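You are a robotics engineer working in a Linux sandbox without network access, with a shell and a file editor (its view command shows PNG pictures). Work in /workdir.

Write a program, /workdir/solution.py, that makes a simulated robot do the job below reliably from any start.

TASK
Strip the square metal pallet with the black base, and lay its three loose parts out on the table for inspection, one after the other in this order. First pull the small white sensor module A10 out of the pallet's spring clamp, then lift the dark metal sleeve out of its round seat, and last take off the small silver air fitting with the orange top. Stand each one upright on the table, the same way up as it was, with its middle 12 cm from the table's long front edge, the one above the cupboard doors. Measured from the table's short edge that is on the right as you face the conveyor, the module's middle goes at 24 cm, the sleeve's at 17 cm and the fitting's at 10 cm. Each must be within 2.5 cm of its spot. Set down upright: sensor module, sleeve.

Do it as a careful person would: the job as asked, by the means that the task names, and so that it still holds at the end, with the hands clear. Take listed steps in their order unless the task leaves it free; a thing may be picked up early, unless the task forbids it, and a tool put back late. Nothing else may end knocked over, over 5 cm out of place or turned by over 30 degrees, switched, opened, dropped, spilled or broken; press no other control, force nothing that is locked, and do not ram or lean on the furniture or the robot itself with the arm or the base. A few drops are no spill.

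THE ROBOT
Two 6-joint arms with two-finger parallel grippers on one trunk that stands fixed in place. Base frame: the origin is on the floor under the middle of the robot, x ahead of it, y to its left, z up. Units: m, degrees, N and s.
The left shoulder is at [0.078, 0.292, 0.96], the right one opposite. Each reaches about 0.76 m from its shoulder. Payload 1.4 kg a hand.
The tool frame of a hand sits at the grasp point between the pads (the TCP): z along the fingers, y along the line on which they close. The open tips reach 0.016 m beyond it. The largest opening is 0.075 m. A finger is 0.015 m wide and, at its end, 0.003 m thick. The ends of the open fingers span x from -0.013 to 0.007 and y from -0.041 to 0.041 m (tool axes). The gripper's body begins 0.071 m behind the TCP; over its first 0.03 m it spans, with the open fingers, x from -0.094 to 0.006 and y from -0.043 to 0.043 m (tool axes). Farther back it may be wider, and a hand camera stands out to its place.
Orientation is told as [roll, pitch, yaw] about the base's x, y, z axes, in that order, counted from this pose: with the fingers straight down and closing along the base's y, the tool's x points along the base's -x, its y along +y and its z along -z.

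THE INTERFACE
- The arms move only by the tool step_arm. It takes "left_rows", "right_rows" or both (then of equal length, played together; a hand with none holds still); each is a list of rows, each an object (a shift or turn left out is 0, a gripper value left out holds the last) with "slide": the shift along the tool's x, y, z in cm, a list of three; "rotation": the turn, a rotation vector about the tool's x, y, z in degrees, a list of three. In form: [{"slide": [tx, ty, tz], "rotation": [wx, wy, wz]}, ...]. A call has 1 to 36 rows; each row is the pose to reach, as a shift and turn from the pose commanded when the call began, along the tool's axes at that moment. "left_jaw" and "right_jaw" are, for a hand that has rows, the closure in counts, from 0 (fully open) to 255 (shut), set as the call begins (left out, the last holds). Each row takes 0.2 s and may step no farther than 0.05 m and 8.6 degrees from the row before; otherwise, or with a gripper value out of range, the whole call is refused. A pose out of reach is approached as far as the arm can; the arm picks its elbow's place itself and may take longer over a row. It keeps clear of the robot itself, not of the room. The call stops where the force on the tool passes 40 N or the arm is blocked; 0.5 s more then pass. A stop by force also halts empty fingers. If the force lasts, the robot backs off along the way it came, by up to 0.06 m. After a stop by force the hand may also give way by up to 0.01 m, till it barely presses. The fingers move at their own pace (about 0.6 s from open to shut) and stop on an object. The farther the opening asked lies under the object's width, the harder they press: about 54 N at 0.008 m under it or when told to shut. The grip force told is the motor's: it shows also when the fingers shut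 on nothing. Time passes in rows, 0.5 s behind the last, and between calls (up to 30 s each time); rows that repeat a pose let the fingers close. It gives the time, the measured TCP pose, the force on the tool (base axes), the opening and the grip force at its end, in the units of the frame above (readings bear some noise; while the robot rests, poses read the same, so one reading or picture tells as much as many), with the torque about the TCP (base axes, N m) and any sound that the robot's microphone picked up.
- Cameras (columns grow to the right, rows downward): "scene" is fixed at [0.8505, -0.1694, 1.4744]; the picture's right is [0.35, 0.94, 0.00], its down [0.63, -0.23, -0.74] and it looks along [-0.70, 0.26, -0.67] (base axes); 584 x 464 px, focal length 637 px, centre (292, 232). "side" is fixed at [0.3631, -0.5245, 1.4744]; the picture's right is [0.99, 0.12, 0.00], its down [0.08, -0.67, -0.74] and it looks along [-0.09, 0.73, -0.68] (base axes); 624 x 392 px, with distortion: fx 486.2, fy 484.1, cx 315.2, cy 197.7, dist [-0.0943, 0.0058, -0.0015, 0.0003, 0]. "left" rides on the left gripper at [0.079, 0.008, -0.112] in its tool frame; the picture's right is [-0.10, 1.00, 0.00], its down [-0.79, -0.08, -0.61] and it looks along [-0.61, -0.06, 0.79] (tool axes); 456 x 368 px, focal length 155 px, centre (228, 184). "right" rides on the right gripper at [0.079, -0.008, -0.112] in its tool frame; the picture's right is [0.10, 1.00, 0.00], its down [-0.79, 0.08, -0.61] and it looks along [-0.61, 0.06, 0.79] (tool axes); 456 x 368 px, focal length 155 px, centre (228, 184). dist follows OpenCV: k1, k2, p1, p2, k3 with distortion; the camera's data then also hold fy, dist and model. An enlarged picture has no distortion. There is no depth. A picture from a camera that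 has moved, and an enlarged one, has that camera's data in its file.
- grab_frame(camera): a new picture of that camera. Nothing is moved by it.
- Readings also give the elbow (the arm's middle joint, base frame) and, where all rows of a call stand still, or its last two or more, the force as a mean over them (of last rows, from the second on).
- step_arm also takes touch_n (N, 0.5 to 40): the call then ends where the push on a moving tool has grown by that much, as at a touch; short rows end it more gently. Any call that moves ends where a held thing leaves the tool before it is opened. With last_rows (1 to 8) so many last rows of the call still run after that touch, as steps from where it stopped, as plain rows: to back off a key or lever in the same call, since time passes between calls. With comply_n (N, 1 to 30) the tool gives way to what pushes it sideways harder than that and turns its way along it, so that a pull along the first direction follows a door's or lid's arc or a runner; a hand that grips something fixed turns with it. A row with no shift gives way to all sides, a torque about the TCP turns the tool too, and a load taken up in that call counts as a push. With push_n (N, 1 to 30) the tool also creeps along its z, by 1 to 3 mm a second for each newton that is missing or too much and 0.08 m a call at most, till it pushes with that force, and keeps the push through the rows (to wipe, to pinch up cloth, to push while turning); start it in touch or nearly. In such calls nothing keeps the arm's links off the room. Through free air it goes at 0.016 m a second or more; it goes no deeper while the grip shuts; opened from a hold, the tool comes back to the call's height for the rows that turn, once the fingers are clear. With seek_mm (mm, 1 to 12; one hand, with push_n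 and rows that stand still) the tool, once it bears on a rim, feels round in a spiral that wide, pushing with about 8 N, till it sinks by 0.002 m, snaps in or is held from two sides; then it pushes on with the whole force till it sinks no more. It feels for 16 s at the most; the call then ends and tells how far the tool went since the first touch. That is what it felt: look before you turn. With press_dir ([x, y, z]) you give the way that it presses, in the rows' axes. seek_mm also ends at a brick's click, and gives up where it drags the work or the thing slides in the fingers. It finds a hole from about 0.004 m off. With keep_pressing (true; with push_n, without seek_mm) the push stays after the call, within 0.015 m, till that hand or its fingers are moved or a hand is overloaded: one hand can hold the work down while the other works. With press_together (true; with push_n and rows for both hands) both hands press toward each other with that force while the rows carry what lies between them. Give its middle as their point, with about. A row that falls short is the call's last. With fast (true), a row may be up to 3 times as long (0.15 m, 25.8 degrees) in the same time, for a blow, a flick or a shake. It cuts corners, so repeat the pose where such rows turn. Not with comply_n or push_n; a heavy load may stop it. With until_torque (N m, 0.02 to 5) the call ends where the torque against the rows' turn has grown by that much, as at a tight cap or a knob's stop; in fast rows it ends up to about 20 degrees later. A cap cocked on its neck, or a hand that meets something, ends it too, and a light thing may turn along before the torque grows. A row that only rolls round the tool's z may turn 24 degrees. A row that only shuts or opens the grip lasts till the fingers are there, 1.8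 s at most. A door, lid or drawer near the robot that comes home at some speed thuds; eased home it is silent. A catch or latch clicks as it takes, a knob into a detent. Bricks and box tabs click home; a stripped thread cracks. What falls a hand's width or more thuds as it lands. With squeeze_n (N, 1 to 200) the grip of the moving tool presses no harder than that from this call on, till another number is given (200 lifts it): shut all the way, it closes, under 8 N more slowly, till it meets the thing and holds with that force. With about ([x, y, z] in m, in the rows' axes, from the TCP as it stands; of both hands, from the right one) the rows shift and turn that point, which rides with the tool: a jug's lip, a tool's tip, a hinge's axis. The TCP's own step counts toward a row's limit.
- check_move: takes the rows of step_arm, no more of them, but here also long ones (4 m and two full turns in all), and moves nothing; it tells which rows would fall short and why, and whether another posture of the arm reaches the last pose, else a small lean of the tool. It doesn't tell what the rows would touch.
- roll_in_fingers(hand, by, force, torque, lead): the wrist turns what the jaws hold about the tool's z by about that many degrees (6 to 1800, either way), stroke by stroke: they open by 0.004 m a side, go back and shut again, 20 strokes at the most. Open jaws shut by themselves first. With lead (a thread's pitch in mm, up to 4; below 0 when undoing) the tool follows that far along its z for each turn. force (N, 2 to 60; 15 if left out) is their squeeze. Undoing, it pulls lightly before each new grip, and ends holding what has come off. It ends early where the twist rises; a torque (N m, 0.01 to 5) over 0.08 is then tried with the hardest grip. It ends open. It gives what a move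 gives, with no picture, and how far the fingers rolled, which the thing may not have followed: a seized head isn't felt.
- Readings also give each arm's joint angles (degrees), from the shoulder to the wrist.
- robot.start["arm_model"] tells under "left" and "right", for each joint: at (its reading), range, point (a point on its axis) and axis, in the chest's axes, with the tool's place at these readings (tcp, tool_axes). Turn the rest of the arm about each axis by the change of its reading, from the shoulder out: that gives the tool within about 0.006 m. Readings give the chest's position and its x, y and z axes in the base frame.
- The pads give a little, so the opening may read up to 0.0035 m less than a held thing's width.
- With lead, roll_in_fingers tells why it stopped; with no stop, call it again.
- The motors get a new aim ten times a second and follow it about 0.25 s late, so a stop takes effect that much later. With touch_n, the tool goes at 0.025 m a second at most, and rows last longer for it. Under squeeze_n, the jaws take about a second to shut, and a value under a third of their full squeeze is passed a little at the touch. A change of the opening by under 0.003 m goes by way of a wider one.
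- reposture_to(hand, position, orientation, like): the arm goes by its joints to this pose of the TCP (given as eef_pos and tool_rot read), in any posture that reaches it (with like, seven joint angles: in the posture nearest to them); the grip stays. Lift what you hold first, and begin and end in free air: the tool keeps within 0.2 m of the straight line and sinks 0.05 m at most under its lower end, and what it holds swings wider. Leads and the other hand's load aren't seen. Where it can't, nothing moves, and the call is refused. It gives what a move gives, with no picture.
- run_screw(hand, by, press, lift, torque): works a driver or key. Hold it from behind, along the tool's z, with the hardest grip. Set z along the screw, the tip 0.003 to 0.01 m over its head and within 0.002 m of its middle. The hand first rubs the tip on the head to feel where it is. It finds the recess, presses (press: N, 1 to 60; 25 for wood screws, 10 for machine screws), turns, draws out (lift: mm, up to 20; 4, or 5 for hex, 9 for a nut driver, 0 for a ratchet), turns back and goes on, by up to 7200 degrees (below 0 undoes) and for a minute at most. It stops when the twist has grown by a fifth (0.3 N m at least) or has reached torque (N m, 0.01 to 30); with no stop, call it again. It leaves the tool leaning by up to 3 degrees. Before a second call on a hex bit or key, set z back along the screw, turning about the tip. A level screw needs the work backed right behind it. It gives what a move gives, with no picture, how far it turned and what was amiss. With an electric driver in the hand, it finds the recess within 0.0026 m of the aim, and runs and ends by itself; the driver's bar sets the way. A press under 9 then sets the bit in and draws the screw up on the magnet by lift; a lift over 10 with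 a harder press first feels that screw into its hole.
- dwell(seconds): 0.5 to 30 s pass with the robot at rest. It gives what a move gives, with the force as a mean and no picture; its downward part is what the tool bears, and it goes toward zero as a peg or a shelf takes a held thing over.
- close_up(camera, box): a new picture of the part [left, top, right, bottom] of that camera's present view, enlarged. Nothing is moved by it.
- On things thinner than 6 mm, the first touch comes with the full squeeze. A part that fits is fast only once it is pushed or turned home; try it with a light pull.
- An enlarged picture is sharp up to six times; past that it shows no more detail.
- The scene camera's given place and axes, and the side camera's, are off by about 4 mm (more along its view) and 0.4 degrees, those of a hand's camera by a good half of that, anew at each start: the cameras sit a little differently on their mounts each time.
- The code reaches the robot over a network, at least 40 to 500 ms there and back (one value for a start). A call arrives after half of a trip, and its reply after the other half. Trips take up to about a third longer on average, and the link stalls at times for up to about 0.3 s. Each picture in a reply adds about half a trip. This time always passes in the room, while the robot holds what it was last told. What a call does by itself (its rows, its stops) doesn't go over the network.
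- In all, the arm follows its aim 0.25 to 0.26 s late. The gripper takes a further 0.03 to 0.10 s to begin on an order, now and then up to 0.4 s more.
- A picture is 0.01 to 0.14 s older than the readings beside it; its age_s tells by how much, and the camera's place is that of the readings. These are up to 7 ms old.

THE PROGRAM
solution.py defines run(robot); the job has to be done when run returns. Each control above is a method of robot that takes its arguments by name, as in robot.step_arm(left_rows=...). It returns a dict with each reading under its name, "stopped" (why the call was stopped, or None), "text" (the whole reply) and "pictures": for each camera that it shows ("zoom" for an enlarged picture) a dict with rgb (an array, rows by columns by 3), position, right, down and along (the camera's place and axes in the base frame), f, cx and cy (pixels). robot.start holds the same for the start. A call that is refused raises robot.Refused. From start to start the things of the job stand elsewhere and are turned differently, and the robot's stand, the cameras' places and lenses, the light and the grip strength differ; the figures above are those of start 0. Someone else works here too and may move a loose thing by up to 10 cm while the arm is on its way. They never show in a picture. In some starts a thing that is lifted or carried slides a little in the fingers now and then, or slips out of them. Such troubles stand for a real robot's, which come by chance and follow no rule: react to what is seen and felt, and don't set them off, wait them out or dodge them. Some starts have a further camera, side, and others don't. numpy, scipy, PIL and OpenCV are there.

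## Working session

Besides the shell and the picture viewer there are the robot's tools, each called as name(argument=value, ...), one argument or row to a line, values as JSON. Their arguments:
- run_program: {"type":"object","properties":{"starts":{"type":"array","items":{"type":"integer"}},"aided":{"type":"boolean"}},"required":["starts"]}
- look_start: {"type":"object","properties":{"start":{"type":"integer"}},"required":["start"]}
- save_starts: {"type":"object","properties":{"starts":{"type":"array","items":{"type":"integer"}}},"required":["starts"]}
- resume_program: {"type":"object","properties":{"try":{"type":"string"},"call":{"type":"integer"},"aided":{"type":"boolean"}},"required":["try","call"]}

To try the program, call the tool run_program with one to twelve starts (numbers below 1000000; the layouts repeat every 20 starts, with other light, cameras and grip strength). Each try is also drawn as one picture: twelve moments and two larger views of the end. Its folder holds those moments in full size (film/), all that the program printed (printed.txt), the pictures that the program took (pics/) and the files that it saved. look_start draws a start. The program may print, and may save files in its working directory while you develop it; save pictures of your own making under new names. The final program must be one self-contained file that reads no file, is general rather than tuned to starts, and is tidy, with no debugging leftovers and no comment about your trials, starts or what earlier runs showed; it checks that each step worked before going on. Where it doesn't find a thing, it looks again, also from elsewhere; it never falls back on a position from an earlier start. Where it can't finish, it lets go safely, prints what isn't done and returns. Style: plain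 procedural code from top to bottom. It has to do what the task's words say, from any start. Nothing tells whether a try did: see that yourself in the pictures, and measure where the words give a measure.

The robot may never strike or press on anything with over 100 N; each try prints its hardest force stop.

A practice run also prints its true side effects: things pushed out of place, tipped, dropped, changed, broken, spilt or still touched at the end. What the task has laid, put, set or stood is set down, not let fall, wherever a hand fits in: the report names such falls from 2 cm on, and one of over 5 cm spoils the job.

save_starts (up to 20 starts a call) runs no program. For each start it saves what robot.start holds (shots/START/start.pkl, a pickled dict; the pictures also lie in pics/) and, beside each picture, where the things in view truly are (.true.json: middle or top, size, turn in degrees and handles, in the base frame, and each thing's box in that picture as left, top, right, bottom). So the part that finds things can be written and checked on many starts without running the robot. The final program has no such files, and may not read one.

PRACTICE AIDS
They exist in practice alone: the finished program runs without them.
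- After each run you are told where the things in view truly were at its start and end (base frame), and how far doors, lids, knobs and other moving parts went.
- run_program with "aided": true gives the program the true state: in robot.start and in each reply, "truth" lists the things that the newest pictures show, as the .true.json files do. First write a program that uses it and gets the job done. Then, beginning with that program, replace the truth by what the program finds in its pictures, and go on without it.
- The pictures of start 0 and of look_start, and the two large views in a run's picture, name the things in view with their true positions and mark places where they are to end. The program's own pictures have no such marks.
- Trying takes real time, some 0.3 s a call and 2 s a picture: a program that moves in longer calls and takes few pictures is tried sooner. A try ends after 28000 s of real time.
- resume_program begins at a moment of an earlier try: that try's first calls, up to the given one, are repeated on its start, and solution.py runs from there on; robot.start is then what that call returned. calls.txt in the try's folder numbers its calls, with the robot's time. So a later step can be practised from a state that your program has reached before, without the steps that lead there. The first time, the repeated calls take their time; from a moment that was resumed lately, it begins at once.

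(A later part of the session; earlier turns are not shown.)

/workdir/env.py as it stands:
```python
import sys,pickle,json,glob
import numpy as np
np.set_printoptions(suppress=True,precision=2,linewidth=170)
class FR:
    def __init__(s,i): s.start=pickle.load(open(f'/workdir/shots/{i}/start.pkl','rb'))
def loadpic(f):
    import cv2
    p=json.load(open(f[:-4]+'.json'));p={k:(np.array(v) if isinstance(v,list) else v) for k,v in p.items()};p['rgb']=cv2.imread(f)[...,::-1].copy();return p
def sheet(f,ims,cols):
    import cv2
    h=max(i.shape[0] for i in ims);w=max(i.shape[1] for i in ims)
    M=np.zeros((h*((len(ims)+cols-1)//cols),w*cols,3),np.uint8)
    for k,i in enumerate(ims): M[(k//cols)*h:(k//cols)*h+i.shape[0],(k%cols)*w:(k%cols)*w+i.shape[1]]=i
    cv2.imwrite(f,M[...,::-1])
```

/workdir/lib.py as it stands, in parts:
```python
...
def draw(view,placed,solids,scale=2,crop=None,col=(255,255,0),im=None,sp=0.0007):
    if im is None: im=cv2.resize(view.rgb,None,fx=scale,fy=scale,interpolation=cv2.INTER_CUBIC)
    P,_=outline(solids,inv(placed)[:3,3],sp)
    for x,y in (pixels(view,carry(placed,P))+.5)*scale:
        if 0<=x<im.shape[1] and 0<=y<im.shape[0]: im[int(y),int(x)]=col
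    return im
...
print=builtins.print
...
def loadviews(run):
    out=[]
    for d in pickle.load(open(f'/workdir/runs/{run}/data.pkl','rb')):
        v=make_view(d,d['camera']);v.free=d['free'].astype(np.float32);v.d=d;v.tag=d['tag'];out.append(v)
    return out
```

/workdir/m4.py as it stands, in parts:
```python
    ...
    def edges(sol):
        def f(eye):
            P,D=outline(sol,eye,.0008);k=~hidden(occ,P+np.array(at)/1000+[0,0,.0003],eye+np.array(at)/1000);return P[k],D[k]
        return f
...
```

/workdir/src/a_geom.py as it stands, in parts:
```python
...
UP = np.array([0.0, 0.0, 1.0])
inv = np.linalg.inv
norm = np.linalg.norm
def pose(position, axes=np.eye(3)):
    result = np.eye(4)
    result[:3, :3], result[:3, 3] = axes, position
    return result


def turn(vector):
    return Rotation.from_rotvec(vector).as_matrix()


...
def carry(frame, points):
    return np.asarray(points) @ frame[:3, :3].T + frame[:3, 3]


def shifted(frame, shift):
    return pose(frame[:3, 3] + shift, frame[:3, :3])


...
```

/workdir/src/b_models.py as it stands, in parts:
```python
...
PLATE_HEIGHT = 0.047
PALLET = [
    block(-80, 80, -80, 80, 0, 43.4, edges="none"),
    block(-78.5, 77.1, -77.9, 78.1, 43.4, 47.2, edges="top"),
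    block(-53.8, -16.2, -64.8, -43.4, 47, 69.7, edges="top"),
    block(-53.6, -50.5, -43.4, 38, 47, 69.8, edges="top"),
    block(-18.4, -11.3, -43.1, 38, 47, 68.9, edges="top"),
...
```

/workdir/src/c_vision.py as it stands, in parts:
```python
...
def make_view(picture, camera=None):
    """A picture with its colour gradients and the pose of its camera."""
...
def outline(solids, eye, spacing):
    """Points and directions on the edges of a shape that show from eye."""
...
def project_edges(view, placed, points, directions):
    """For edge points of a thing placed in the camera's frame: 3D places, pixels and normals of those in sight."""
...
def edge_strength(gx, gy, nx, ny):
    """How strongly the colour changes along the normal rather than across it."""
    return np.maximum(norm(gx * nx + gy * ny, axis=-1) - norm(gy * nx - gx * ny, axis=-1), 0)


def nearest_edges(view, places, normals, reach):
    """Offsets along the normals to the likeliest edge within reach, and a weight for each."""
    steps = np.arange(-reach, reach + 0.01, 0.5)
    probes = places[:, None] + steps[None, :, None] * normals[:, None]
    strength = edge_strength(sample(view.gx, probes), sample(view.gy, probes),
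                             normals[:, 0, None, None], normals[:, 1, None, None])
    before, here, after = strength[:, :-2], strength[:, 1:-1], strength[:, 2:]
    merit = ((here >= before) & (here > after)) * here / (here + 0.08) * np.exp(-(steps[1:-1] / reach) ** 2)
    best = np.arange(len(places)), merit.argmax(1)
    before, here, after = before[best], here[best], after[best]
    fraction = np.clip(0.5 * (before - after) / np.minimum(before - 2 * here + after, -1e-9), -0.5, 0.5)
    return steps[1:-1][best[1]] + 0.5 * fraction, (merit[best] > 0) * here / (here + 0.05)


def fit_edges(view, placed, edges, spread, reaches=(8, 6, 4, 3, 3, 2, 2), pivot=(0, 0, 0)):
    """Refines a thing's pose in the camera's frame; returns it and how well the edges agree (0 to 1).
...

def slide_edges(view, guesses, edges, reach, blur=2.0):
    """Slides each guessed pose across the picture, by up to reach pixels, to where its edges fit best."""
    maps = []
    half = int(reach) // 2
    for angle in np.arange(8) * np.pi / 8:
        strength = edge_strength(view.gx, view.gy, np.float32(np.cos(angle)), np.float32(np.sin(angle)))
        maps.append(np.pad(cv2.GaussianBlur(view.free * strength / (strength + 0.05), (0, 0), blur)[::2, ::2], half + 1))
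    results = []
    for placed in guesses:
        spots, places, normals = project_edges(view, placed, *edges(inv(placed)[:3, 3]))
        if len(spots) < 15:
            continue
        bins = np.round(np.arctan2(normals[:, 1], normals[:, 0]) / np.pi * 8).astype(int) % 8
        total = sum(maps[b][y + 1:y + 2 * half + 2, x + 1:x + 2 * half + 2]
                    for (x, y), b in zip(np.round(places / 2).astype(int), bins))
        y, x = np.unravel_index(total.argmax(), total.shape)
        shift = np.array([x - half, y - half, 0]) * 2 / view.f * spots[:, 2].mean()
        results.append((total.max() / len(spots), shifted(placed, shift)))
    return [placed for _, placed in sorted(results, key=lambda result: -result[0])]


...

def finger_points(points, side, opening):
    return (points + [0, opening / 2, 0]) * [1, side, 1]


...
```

View /workdir/v1.png

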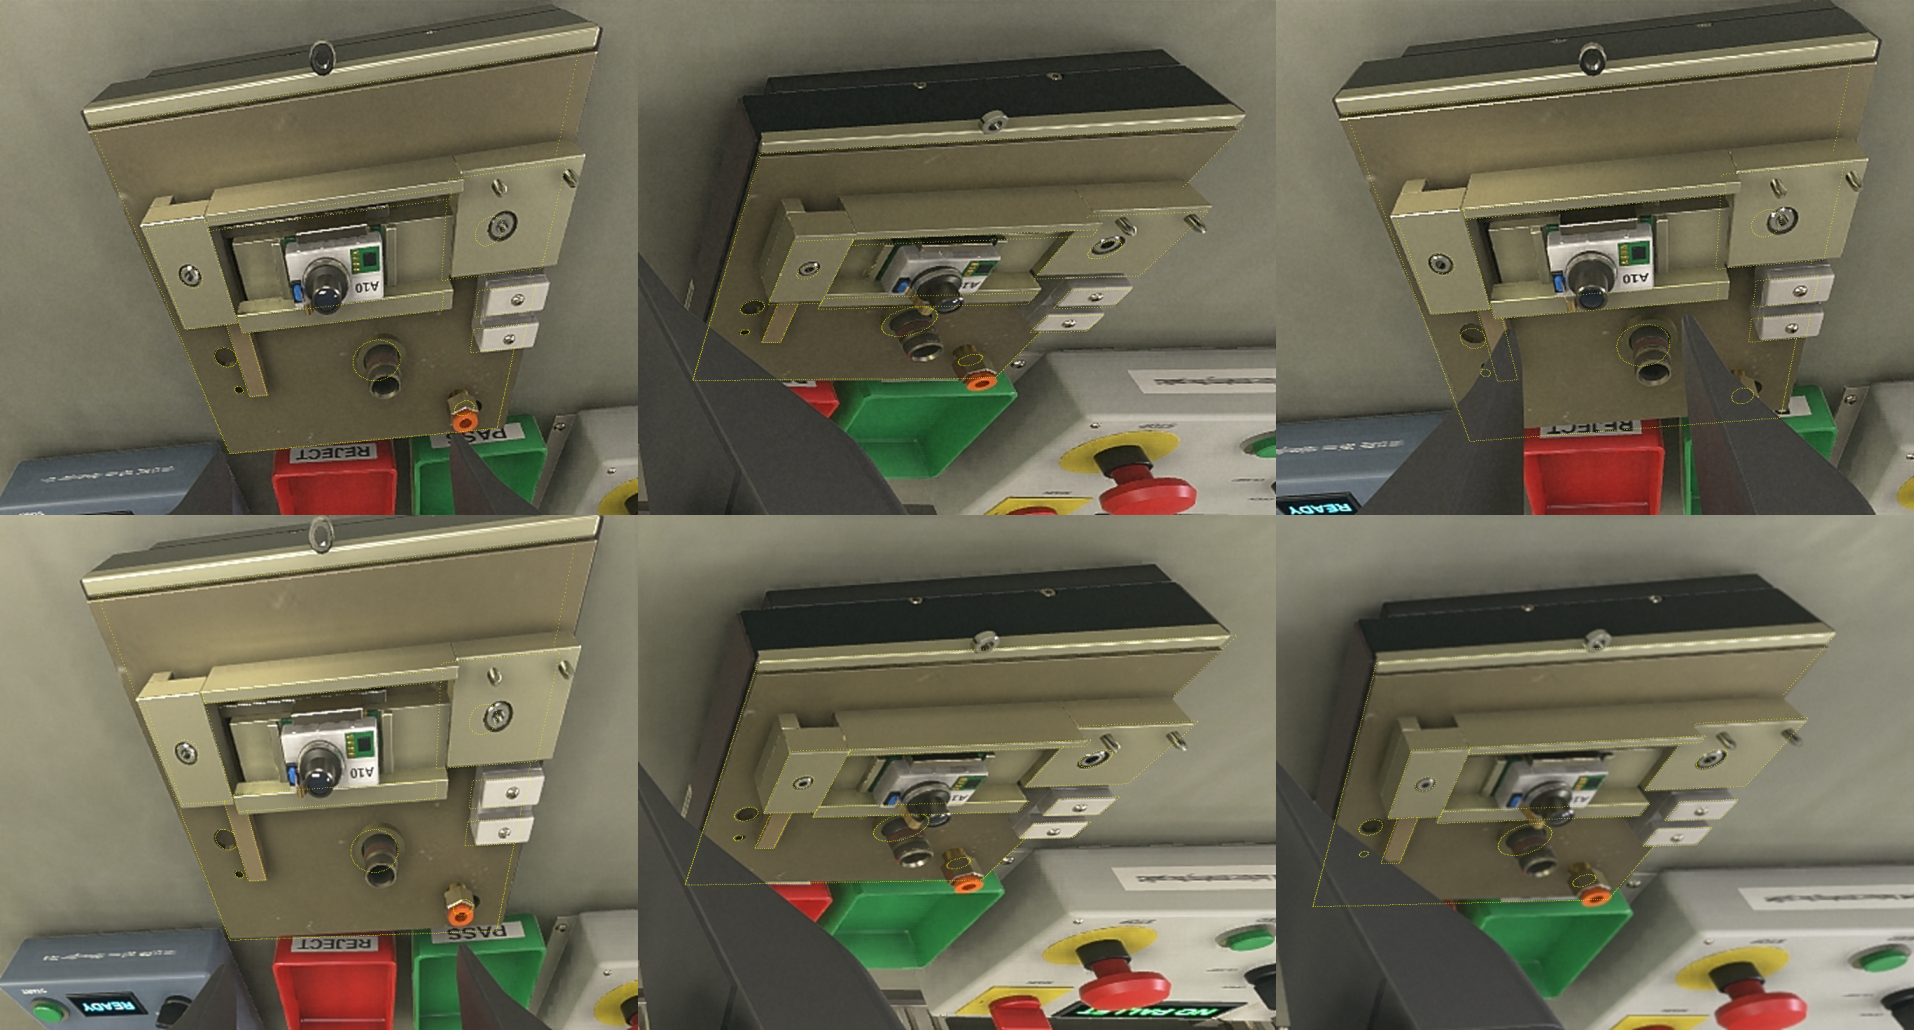

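```bash
cd /workdir; python - <<'EOF'
s=open('src/c_vision.py').read()
a=s.index('def slide_edges');b=s.index('def finger_points')
s=s[:a]+'''def slide_edges(view, guesses, edges, reach):
    """Slides each guessed pose across the picture, by up to reach pixels, to where its edges fit best; best first."""
    maps, results, half = [], [], int(reach) // 2
    for angle in np.arange(8) * np.pi / 8:
        strength = edge_strength(view.gx, view.gy, np.float32(np.cos(angle)), np.float32(np.sin(angle)))
        maps.append(np.pad(cv2.GaussianBlur(view.free * strength / (strength + 0.05), (0, 0), 2)[::2, ::2], half + 1))
    for placed in guesses:
        spots, places, normals = project_edges(view, placed, *edges(inv(placed)[:3, 3]))
        if len(spots) < 15:
            continue
        bins = np.round(np.arctan2(normals[:, 1], normals[:, 0]) / np.pi * 8).astype(int) % 8
        total = sum(maps[b][y + 1:y + 2 * half + 2, x + 1:x + 2 * half + 2]
                    for (x, y), b in zip(np.round(places / 2).astype(int), bins))
        y, x = np.unravel_index(total.argmax(), total.shape)
        shift = np.array([x - half, y - half, 0]) * 2 / view.f * spots[:, 2].mean()
        results.append((total.max() / len(spots), shifted(placed, shift)))
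    return [placed for _, placed in sorted(results, key=lambda result: -result[0])]


def best(fits):
    return max(fits, key=lambda fit: fit[1], default=(None, 0.0))


def pallet_edges(eye):
    return outline(PALLET, eye, 0.0025)


def fit_pallet(view, placed, doubt):
    """Refines the pallet's pose in the camera's frame, where the camera's aim is uncertain by doubt degrees."""
    middle = UP * PLATE_HEIGHT
    centre = carry(placed, middle)
    rolls = np.radians(np.arange(-(doubt // 2), doubt // 2 + 1) * 2)
    guesses = [pose(centre * depth, turn(centre / norm(centre) * roll)) @ placed
               for roll in rolls for depth in np.linspace(-0.012, 0.012, 7) * doubt]
    guesses = slide_edges(view, guesses, pallet_edges, min(view.f * np.radians(doubt) + 16, 100))[:4] + [placed]
    spread = [0.02, 0.02, 0.02, 3, 3, 3]
    found = best(fit_edges(view, guess, pallet_edges, spread, pivot=middle) for guess in guesses)
    for _ in range(3):
        others = [found[0] @ pose(middle, turn(tilt)) @ pose(-middle) for tilt in 0.04 * np.vstack([np.eye(3), -np.eye(3)])]
        others += [shifted(found[0], centre * depth) for depth in (-0.025, 0.025)]
        other = best(fit_edges(view, guess, pallet_edges, spread, pivot=middle) for guess in others)
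        if other[1] < found[1] + 0.01:
            break
        found = other
    return found


'''+s[b:]
s=s.replace("    best = np.arange(len(places)), merit.argmax(1)\n    before, here, after = before[best], here[best], after[best]","    peak = np.arange(len(places)), merit.argmax(1)\n    before, here, after = before[peak], here[peak], after[peak]").replace("[best[1]] + 0.5 * fraction, (merit[best] > 0)","[peak[1]] + 0.5 * fraction, (merit[peak] > 0)")
open('src/c_vision.py','w').write(s)
EOF
cat > t5.py <<'EOF'
from lib import *
import time
rng=np.random.default_rng(0);out={}
for s in map(int,sys.argv[1:]):
    line=f'{s}:'
    for k,v in enumerate([v for v in loadviews(f'007_start{s}') if v.tag=='pallet']):
        t=time.time();pl,q=fit_pallet(v,inv(v.camera)@v.d['pallet'],6);t=time.time()-t
        out[s,k]=pl;line+=f" {v.d['q']:.2f}>{q:.2f}"
        bad=0
        for r in range(2):
            doubt=8 if k==0 else 4
            d=pose(rng.normal(size=3)*.0012*doubt,turn(rng.normal(size=3)*np.radians(doubt/3)))
            p2,q2=fit_pallet(v,d@pl,doubt);e=norm(inv(p2)[:3,3]-inv(pl)[:3,3])
            if e>.002: line+=f'[{q2:.2f} {e*1000:.0f}mm]'
    print(line,round(t,1))
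pickle.dump(out,open(f'fit{sys.argv[1]}.pkl','wb'))
EOF
(python t5.py 17 18 19 20 > o1.txt &  python t5.py 21 22 23 26 > o2.txt; wait); cat o1.txt o2.txt
```

```text
17: 0.65>0.65 0.52>0.52 0.66>0.66 0.57>0.58 0.61>0.61 0.57>0.57 0.69>0.69 0.9
18: 0.44>0.66 0.42>0.55 0.43>0.67 0.46>0.63 0.58>0.61 0.62>0.62 0.46>0.70 0.9
19: 0.64>0.64 0.52>0.49[0.53 8mm][0.52 8mm] 0.64>0.64 0.60>0.60 0.61>0.61 0.54>0.54[0.57 5mm][0.58 5mm] 0.68>0.68 0.7
20: 0.64>0.64 0.51>0.51[0.50 8mm] 0.65>0.65 0.53>0.60 0.59>0.59 0.52>0.57 0.68>0.68 0.8
21: 0.66>0.66 0.53>0.53[0.51 9mm] 0.66>0.66 0.55>0.58 0.60>0.60 0.55>0.59[0.57 2mm] 0.68>0.68 0.9
22: 0.64>0.64 0.49>0.50 0.63>0.63 0.52>0.54 0.57>0.57 0.53>0.57 0.66>0.66 1.1
23: 0.65>0.65 0.53>0.50[0.52 8mm] 0.65>0.65 0.58>0.57 0.59>0.59 0.55>0.58[0.55 5mm] 0.68>0.68 1.0
26: 0.42>0.66 0.51>0.55 0.64>0.64 0.61>0.57 0.62>0.62 0.56>0.60 0.44>0.68 0.8
```

```bash
cd /workdir; cat > t6.py <<'EOF'
from lib import *
F=pickle.load(open('fit17.pkl','rb'));F.update(pickle.load(open('fit21.pkl','rb')))
V=pickle.load(open('views.pkl','rb'))
ims=[]
v=[v for v in loadviews('007_start26') if v.tag=='pallet'][5]
ims.append(draw(v,F[26,5],PALLET,2,sp=.002)[:600])
f='runs/003_start3/pics/005_zoom.png';v=make_view(loadpic(f));ims.append(draw(v,V[f],PALLET,2,sp=.002)[:,150:1062])
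f='runs/003_start1/pics/003_zoom.png';v=make_view(loadpic(f));ims.append(draw(v,V[f],PALLET,2,sp=.002)[50:850,100:1012])
f='runs/002_start0/pics/020_zoom.png';v=make_view(loadpic(f));ims.append(draw(v,V[f],PALLET,2,sp=.002)[:,150:1062])
sheet('v1.png',ims,2)
EOF
python t6.py
```

```text
(no output)
```

View /workdir/v1.png

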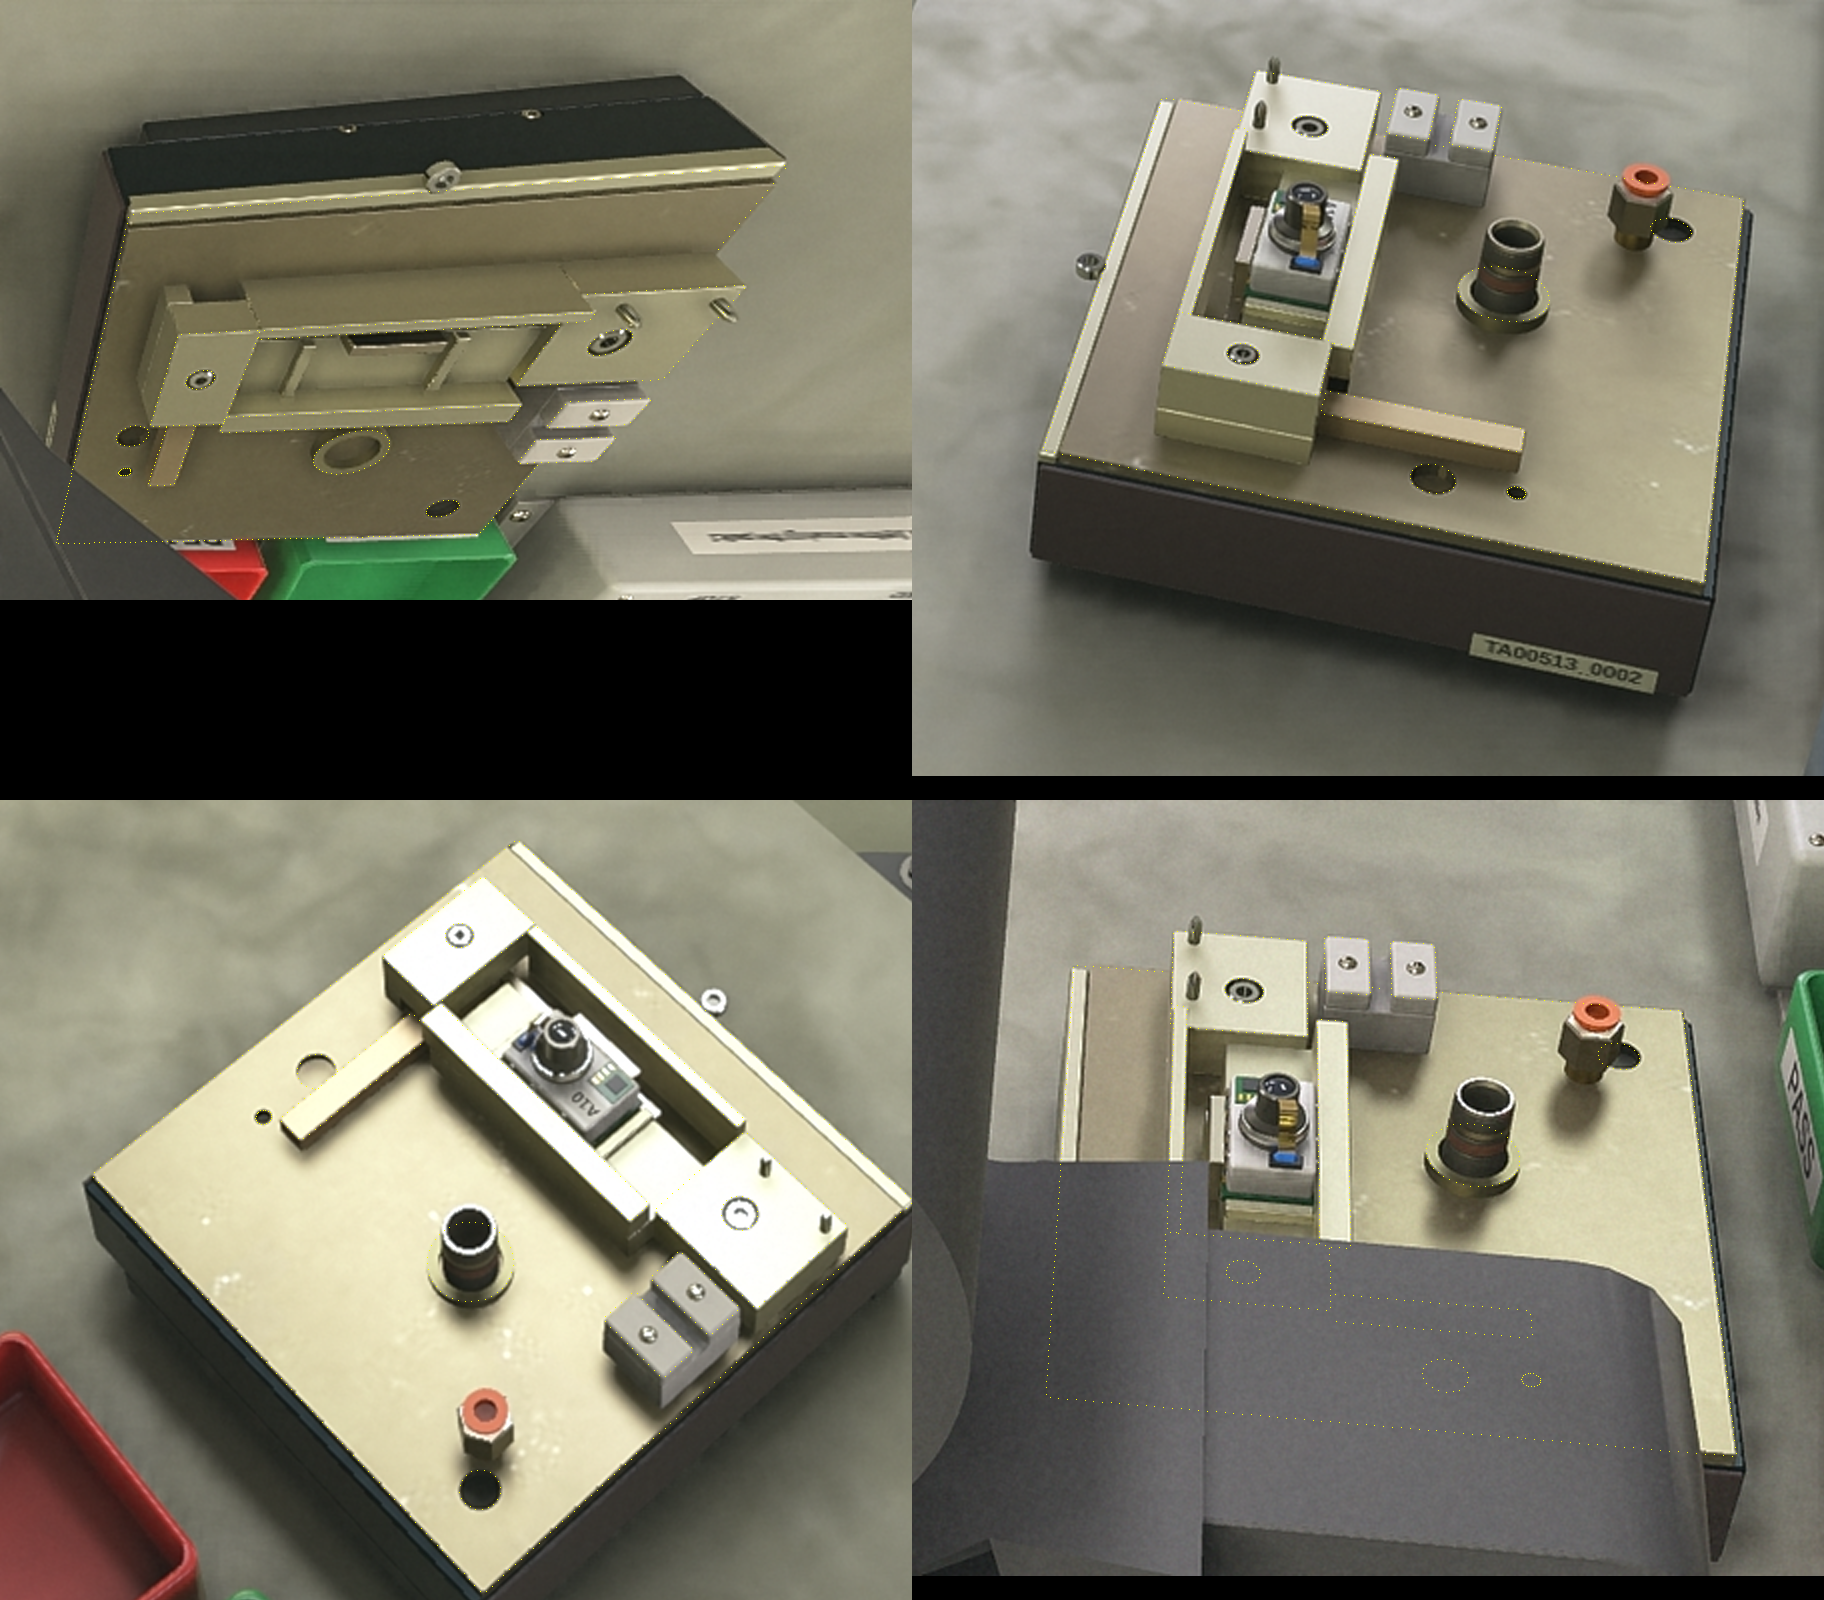

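```bash
cd /workdir && ls && wc -l src/*.py && cat src/a_geom.py src/b_models.py
```

```text
an1.py
ba.py
ba0.pkl
ba1.pkl
ba2.py
env.py
ex1.py
ex2.py
fing.py
fing2.py
fit17.pkl
fit21.pkl
kin.py
lib.py
lib0.py
m1.py
m2.py
m3.py
m4.py
m_left.png
m_right.png
m_scene.png
m_side.png
mont.py
o1.txt
o2.txt
pics
rect.py
runs
sc.py
shots
solution.py
src
start0
t1.py
t2.py
t3.py
t4.py
t5.py
t6.py
tab.py
trk.py
v1.png
v2.png
views.pkl
   85 src/a_geom.py
   45 src/b_models.py
  198 src/c_vision.py
  179 src/d_arm.py
   30 src/dbg.py
   44 src/e_find.py
   59 src/v1.py
   71 src/v2.py
   96 src/v3.py
  807 total
from types import SimpleNamespace

import cv2
import numpy as np
from scipy.spatial.transform import Rotation

# ---------------------------------------------------------------- poses (4 x 4 matrices, m)

TOOL_DOWN = np.diag([-1.0, 1.0, -1.0])
UP = np.array([0.0, 0.0, 1.0])
inv = np.linalg.inv
norm = np.linalg.norm


def pose(position, axes=np.eye(3)):
    result = np.eye(4)
    result[:3, :3], result[:3, 3] = axes, position
    return result


def turn(vector):
    return Rotation.from_rotvec(vector).as_matrix()


def turn_vector(axes):
    return Rotation.from_matrix(axes).as_rotvec()


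def about_z(degrees):
    return turn(UP * np.radians(degrees))


def tool_axes(roll, pitch, yaw):
    return Rotation.from_euler("xyz", [roll, pitch, yaw], degrees=True).as_matrix() @ TOOL_DOWN


def carry(frame, points):
    return np.asarray(points) @ frame[:3, :3].T + frame[:3, 3]


def shifted(frame, shift):
    return pose(frame[:3, 3] + shift, frame[:3, :3])


def heading(vector):
    return np.degrees(np.arctan2(vector[1], vector[0]))


def wrapped(degrees, period=360.0):
    return (degrees + period / 2) % period - period / 2


def difference(target, frame):
    """Shift and turn from frame to target, in base axes."""
    return np.r_[target[:3, 3] - frame[:3, 3], turn_vector(target[:3, :3] @ frame[:3, :3].T)]


def nudged(frame, change):
    return pose(frame[:3, 3] + change[:3], turn(change[3:]) @ frame[:3, :3])


# ---------------------------------------------------------------- shapes (given in mm)

def prism(corners, bottom, top, colour=None, edges="all"):
    """An upright convex prism; edges says which of its edges show well: all, top or none."""
    corners = np.array(corners, float) / 1000
    along = np.roll(corners, -1, 0) - corners
    outward = np.c_[along[:, 1], -along[:, 0], np.zeros(len(along))] / norm(along, axis=1)[:, None]
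    return SimpleNamespace(corners=corners, bottom=bottom / 1000, top=top / 1000, colour=colour, edges=edges,
                           normals=np.vstack([outward, UP, -UP]),
                           offsets=np.r_[(outward[:, :2] * corners).sum(1), top / 1000, -bottom / 1000])


def block(x0, x1, y0, y1, bottom, top, colour=None, edges="all"):
    return prism([(x0, y0), (x1, y0), (x1, y1), (x0, y1)], bottom, top, colour, edges)


def post(x, y, radius, bottom, top, colour=None, edges="all", sides=20):
    angles = (np.arange(sides) + 0.5) * 2 * np.pi / sides
    return prism(np.c_[x + radius * np.cos(angles), y + radius * np.sin(angles)], bottom, top, colour, edges)


def ring(x, y, radius, height):
    """A circle that is seen on a top face."""
    return post(x, y, radius, height - 0.01, height, edges="top")


# Each thing's frame has its origin under its middle and z up. The pallet's x runs from the clamp to the sleeve.
WORKSPACE = np.array([0.45, 0.0, 0.8])
PLATE_WIDTH = 0.156
PLATE_HEIGHT = 0.047
PALLET = [
    block(-80, 80, -80, 80, 0, 43.4, edges="none"),
    block(-78.5, 77.1, -77.9, 78.1, 43.4, 47.2, edges="top"),
    block(-53.8, -16.2, -64.8, -43.4, 47, 69.7, edges="top"),
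    block(-53.6, -50.5, -43.4, 38, 47, 69.8, edges="top"),
    block(-18.4, -11.3, -43.1, 38, 47, 68.9, edges="top"),
    block(-54, -20.2, 38, 75.8, 47, 63, edges="top"),
    block(-16.1, -5, 51.9, 73.8, 47, 66.4, edges="top"),
    block(0.4, 11.6, 51.9, 73.8, 47, 66.4, edges="top"),
    block(-16, 31.7, -52.9, -43.9, 50, 54.6, edges="top"),
    block(-42, -18.4, -39, 38, 47, 59, edges="none"),
    post(21, 11.8, 11.4, 47, 51.6, edges="top"),
    ring(-36, -54.9, 3.9, 70), ring(-36, 53.9, 4.9, 63.1),
    ring(12.7, -60.2, 5.4, 47.4), ring(32.3, -59.3, 2.2, 47.4), ring(59.7, 57.9, 5.2, 47.4),
]
MODULE = [
    block(-11, 11, -17, 17, 0, 1.6),
    block(-10, 10, -16.4, 16.4, 1.6, 12),
    block(-8.8, -0.5, 5.4, 15.4, 12, 12.4, "green", "top"),
    post(0, -3.5, 8.5, 12, 14),
    post(0, -3.5, 4.9, 14, 27.2, "dark"),
    ring(0, -3.5, 4, 27.3),
]
SLEEVE = [
    post(0, 0, 7.1, 0, 9.5, "dark"),
    post(0, 0, 7.1, 9.5, 14, "dark"),
    post(0, 0, 6.5, 14, 23, "dark"),
    ring(0, 0, 5.7, 23.1),
]
FITTING = [
    post(0, 0, 4.8, 0, 7),
    prism([(7.4, 0), (3.7, 6.4), (-3.7, 6.4), (-7.4, 0), (-3.7, -6.4), (3.7, -6.4)], 7, 17.2),
    post(0, 0, 5.8, 18.9, 21.3, "orange"),
    ring(0, 0, 2.9, 21.4),
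]
# The outline of a finger as its hand's camera sees it: tool x, distance outward from the pad, tool z.
FINGER = np.array([(-36.2, 1.1, -19.3), (-6.9, -0.1, 14.3), (6.3, 0.3, 16.4), (5.6, 2.6, 13.7),
                   (5.6, 7.3, -11.9), (6.0, 17.4, -36.9)]) / 1000
FINGER_ROOT = np.array([(-65, 0, -60), (-65, 30, -71), (6, 35, -71), (6, 0, -71)]) / 1000
```

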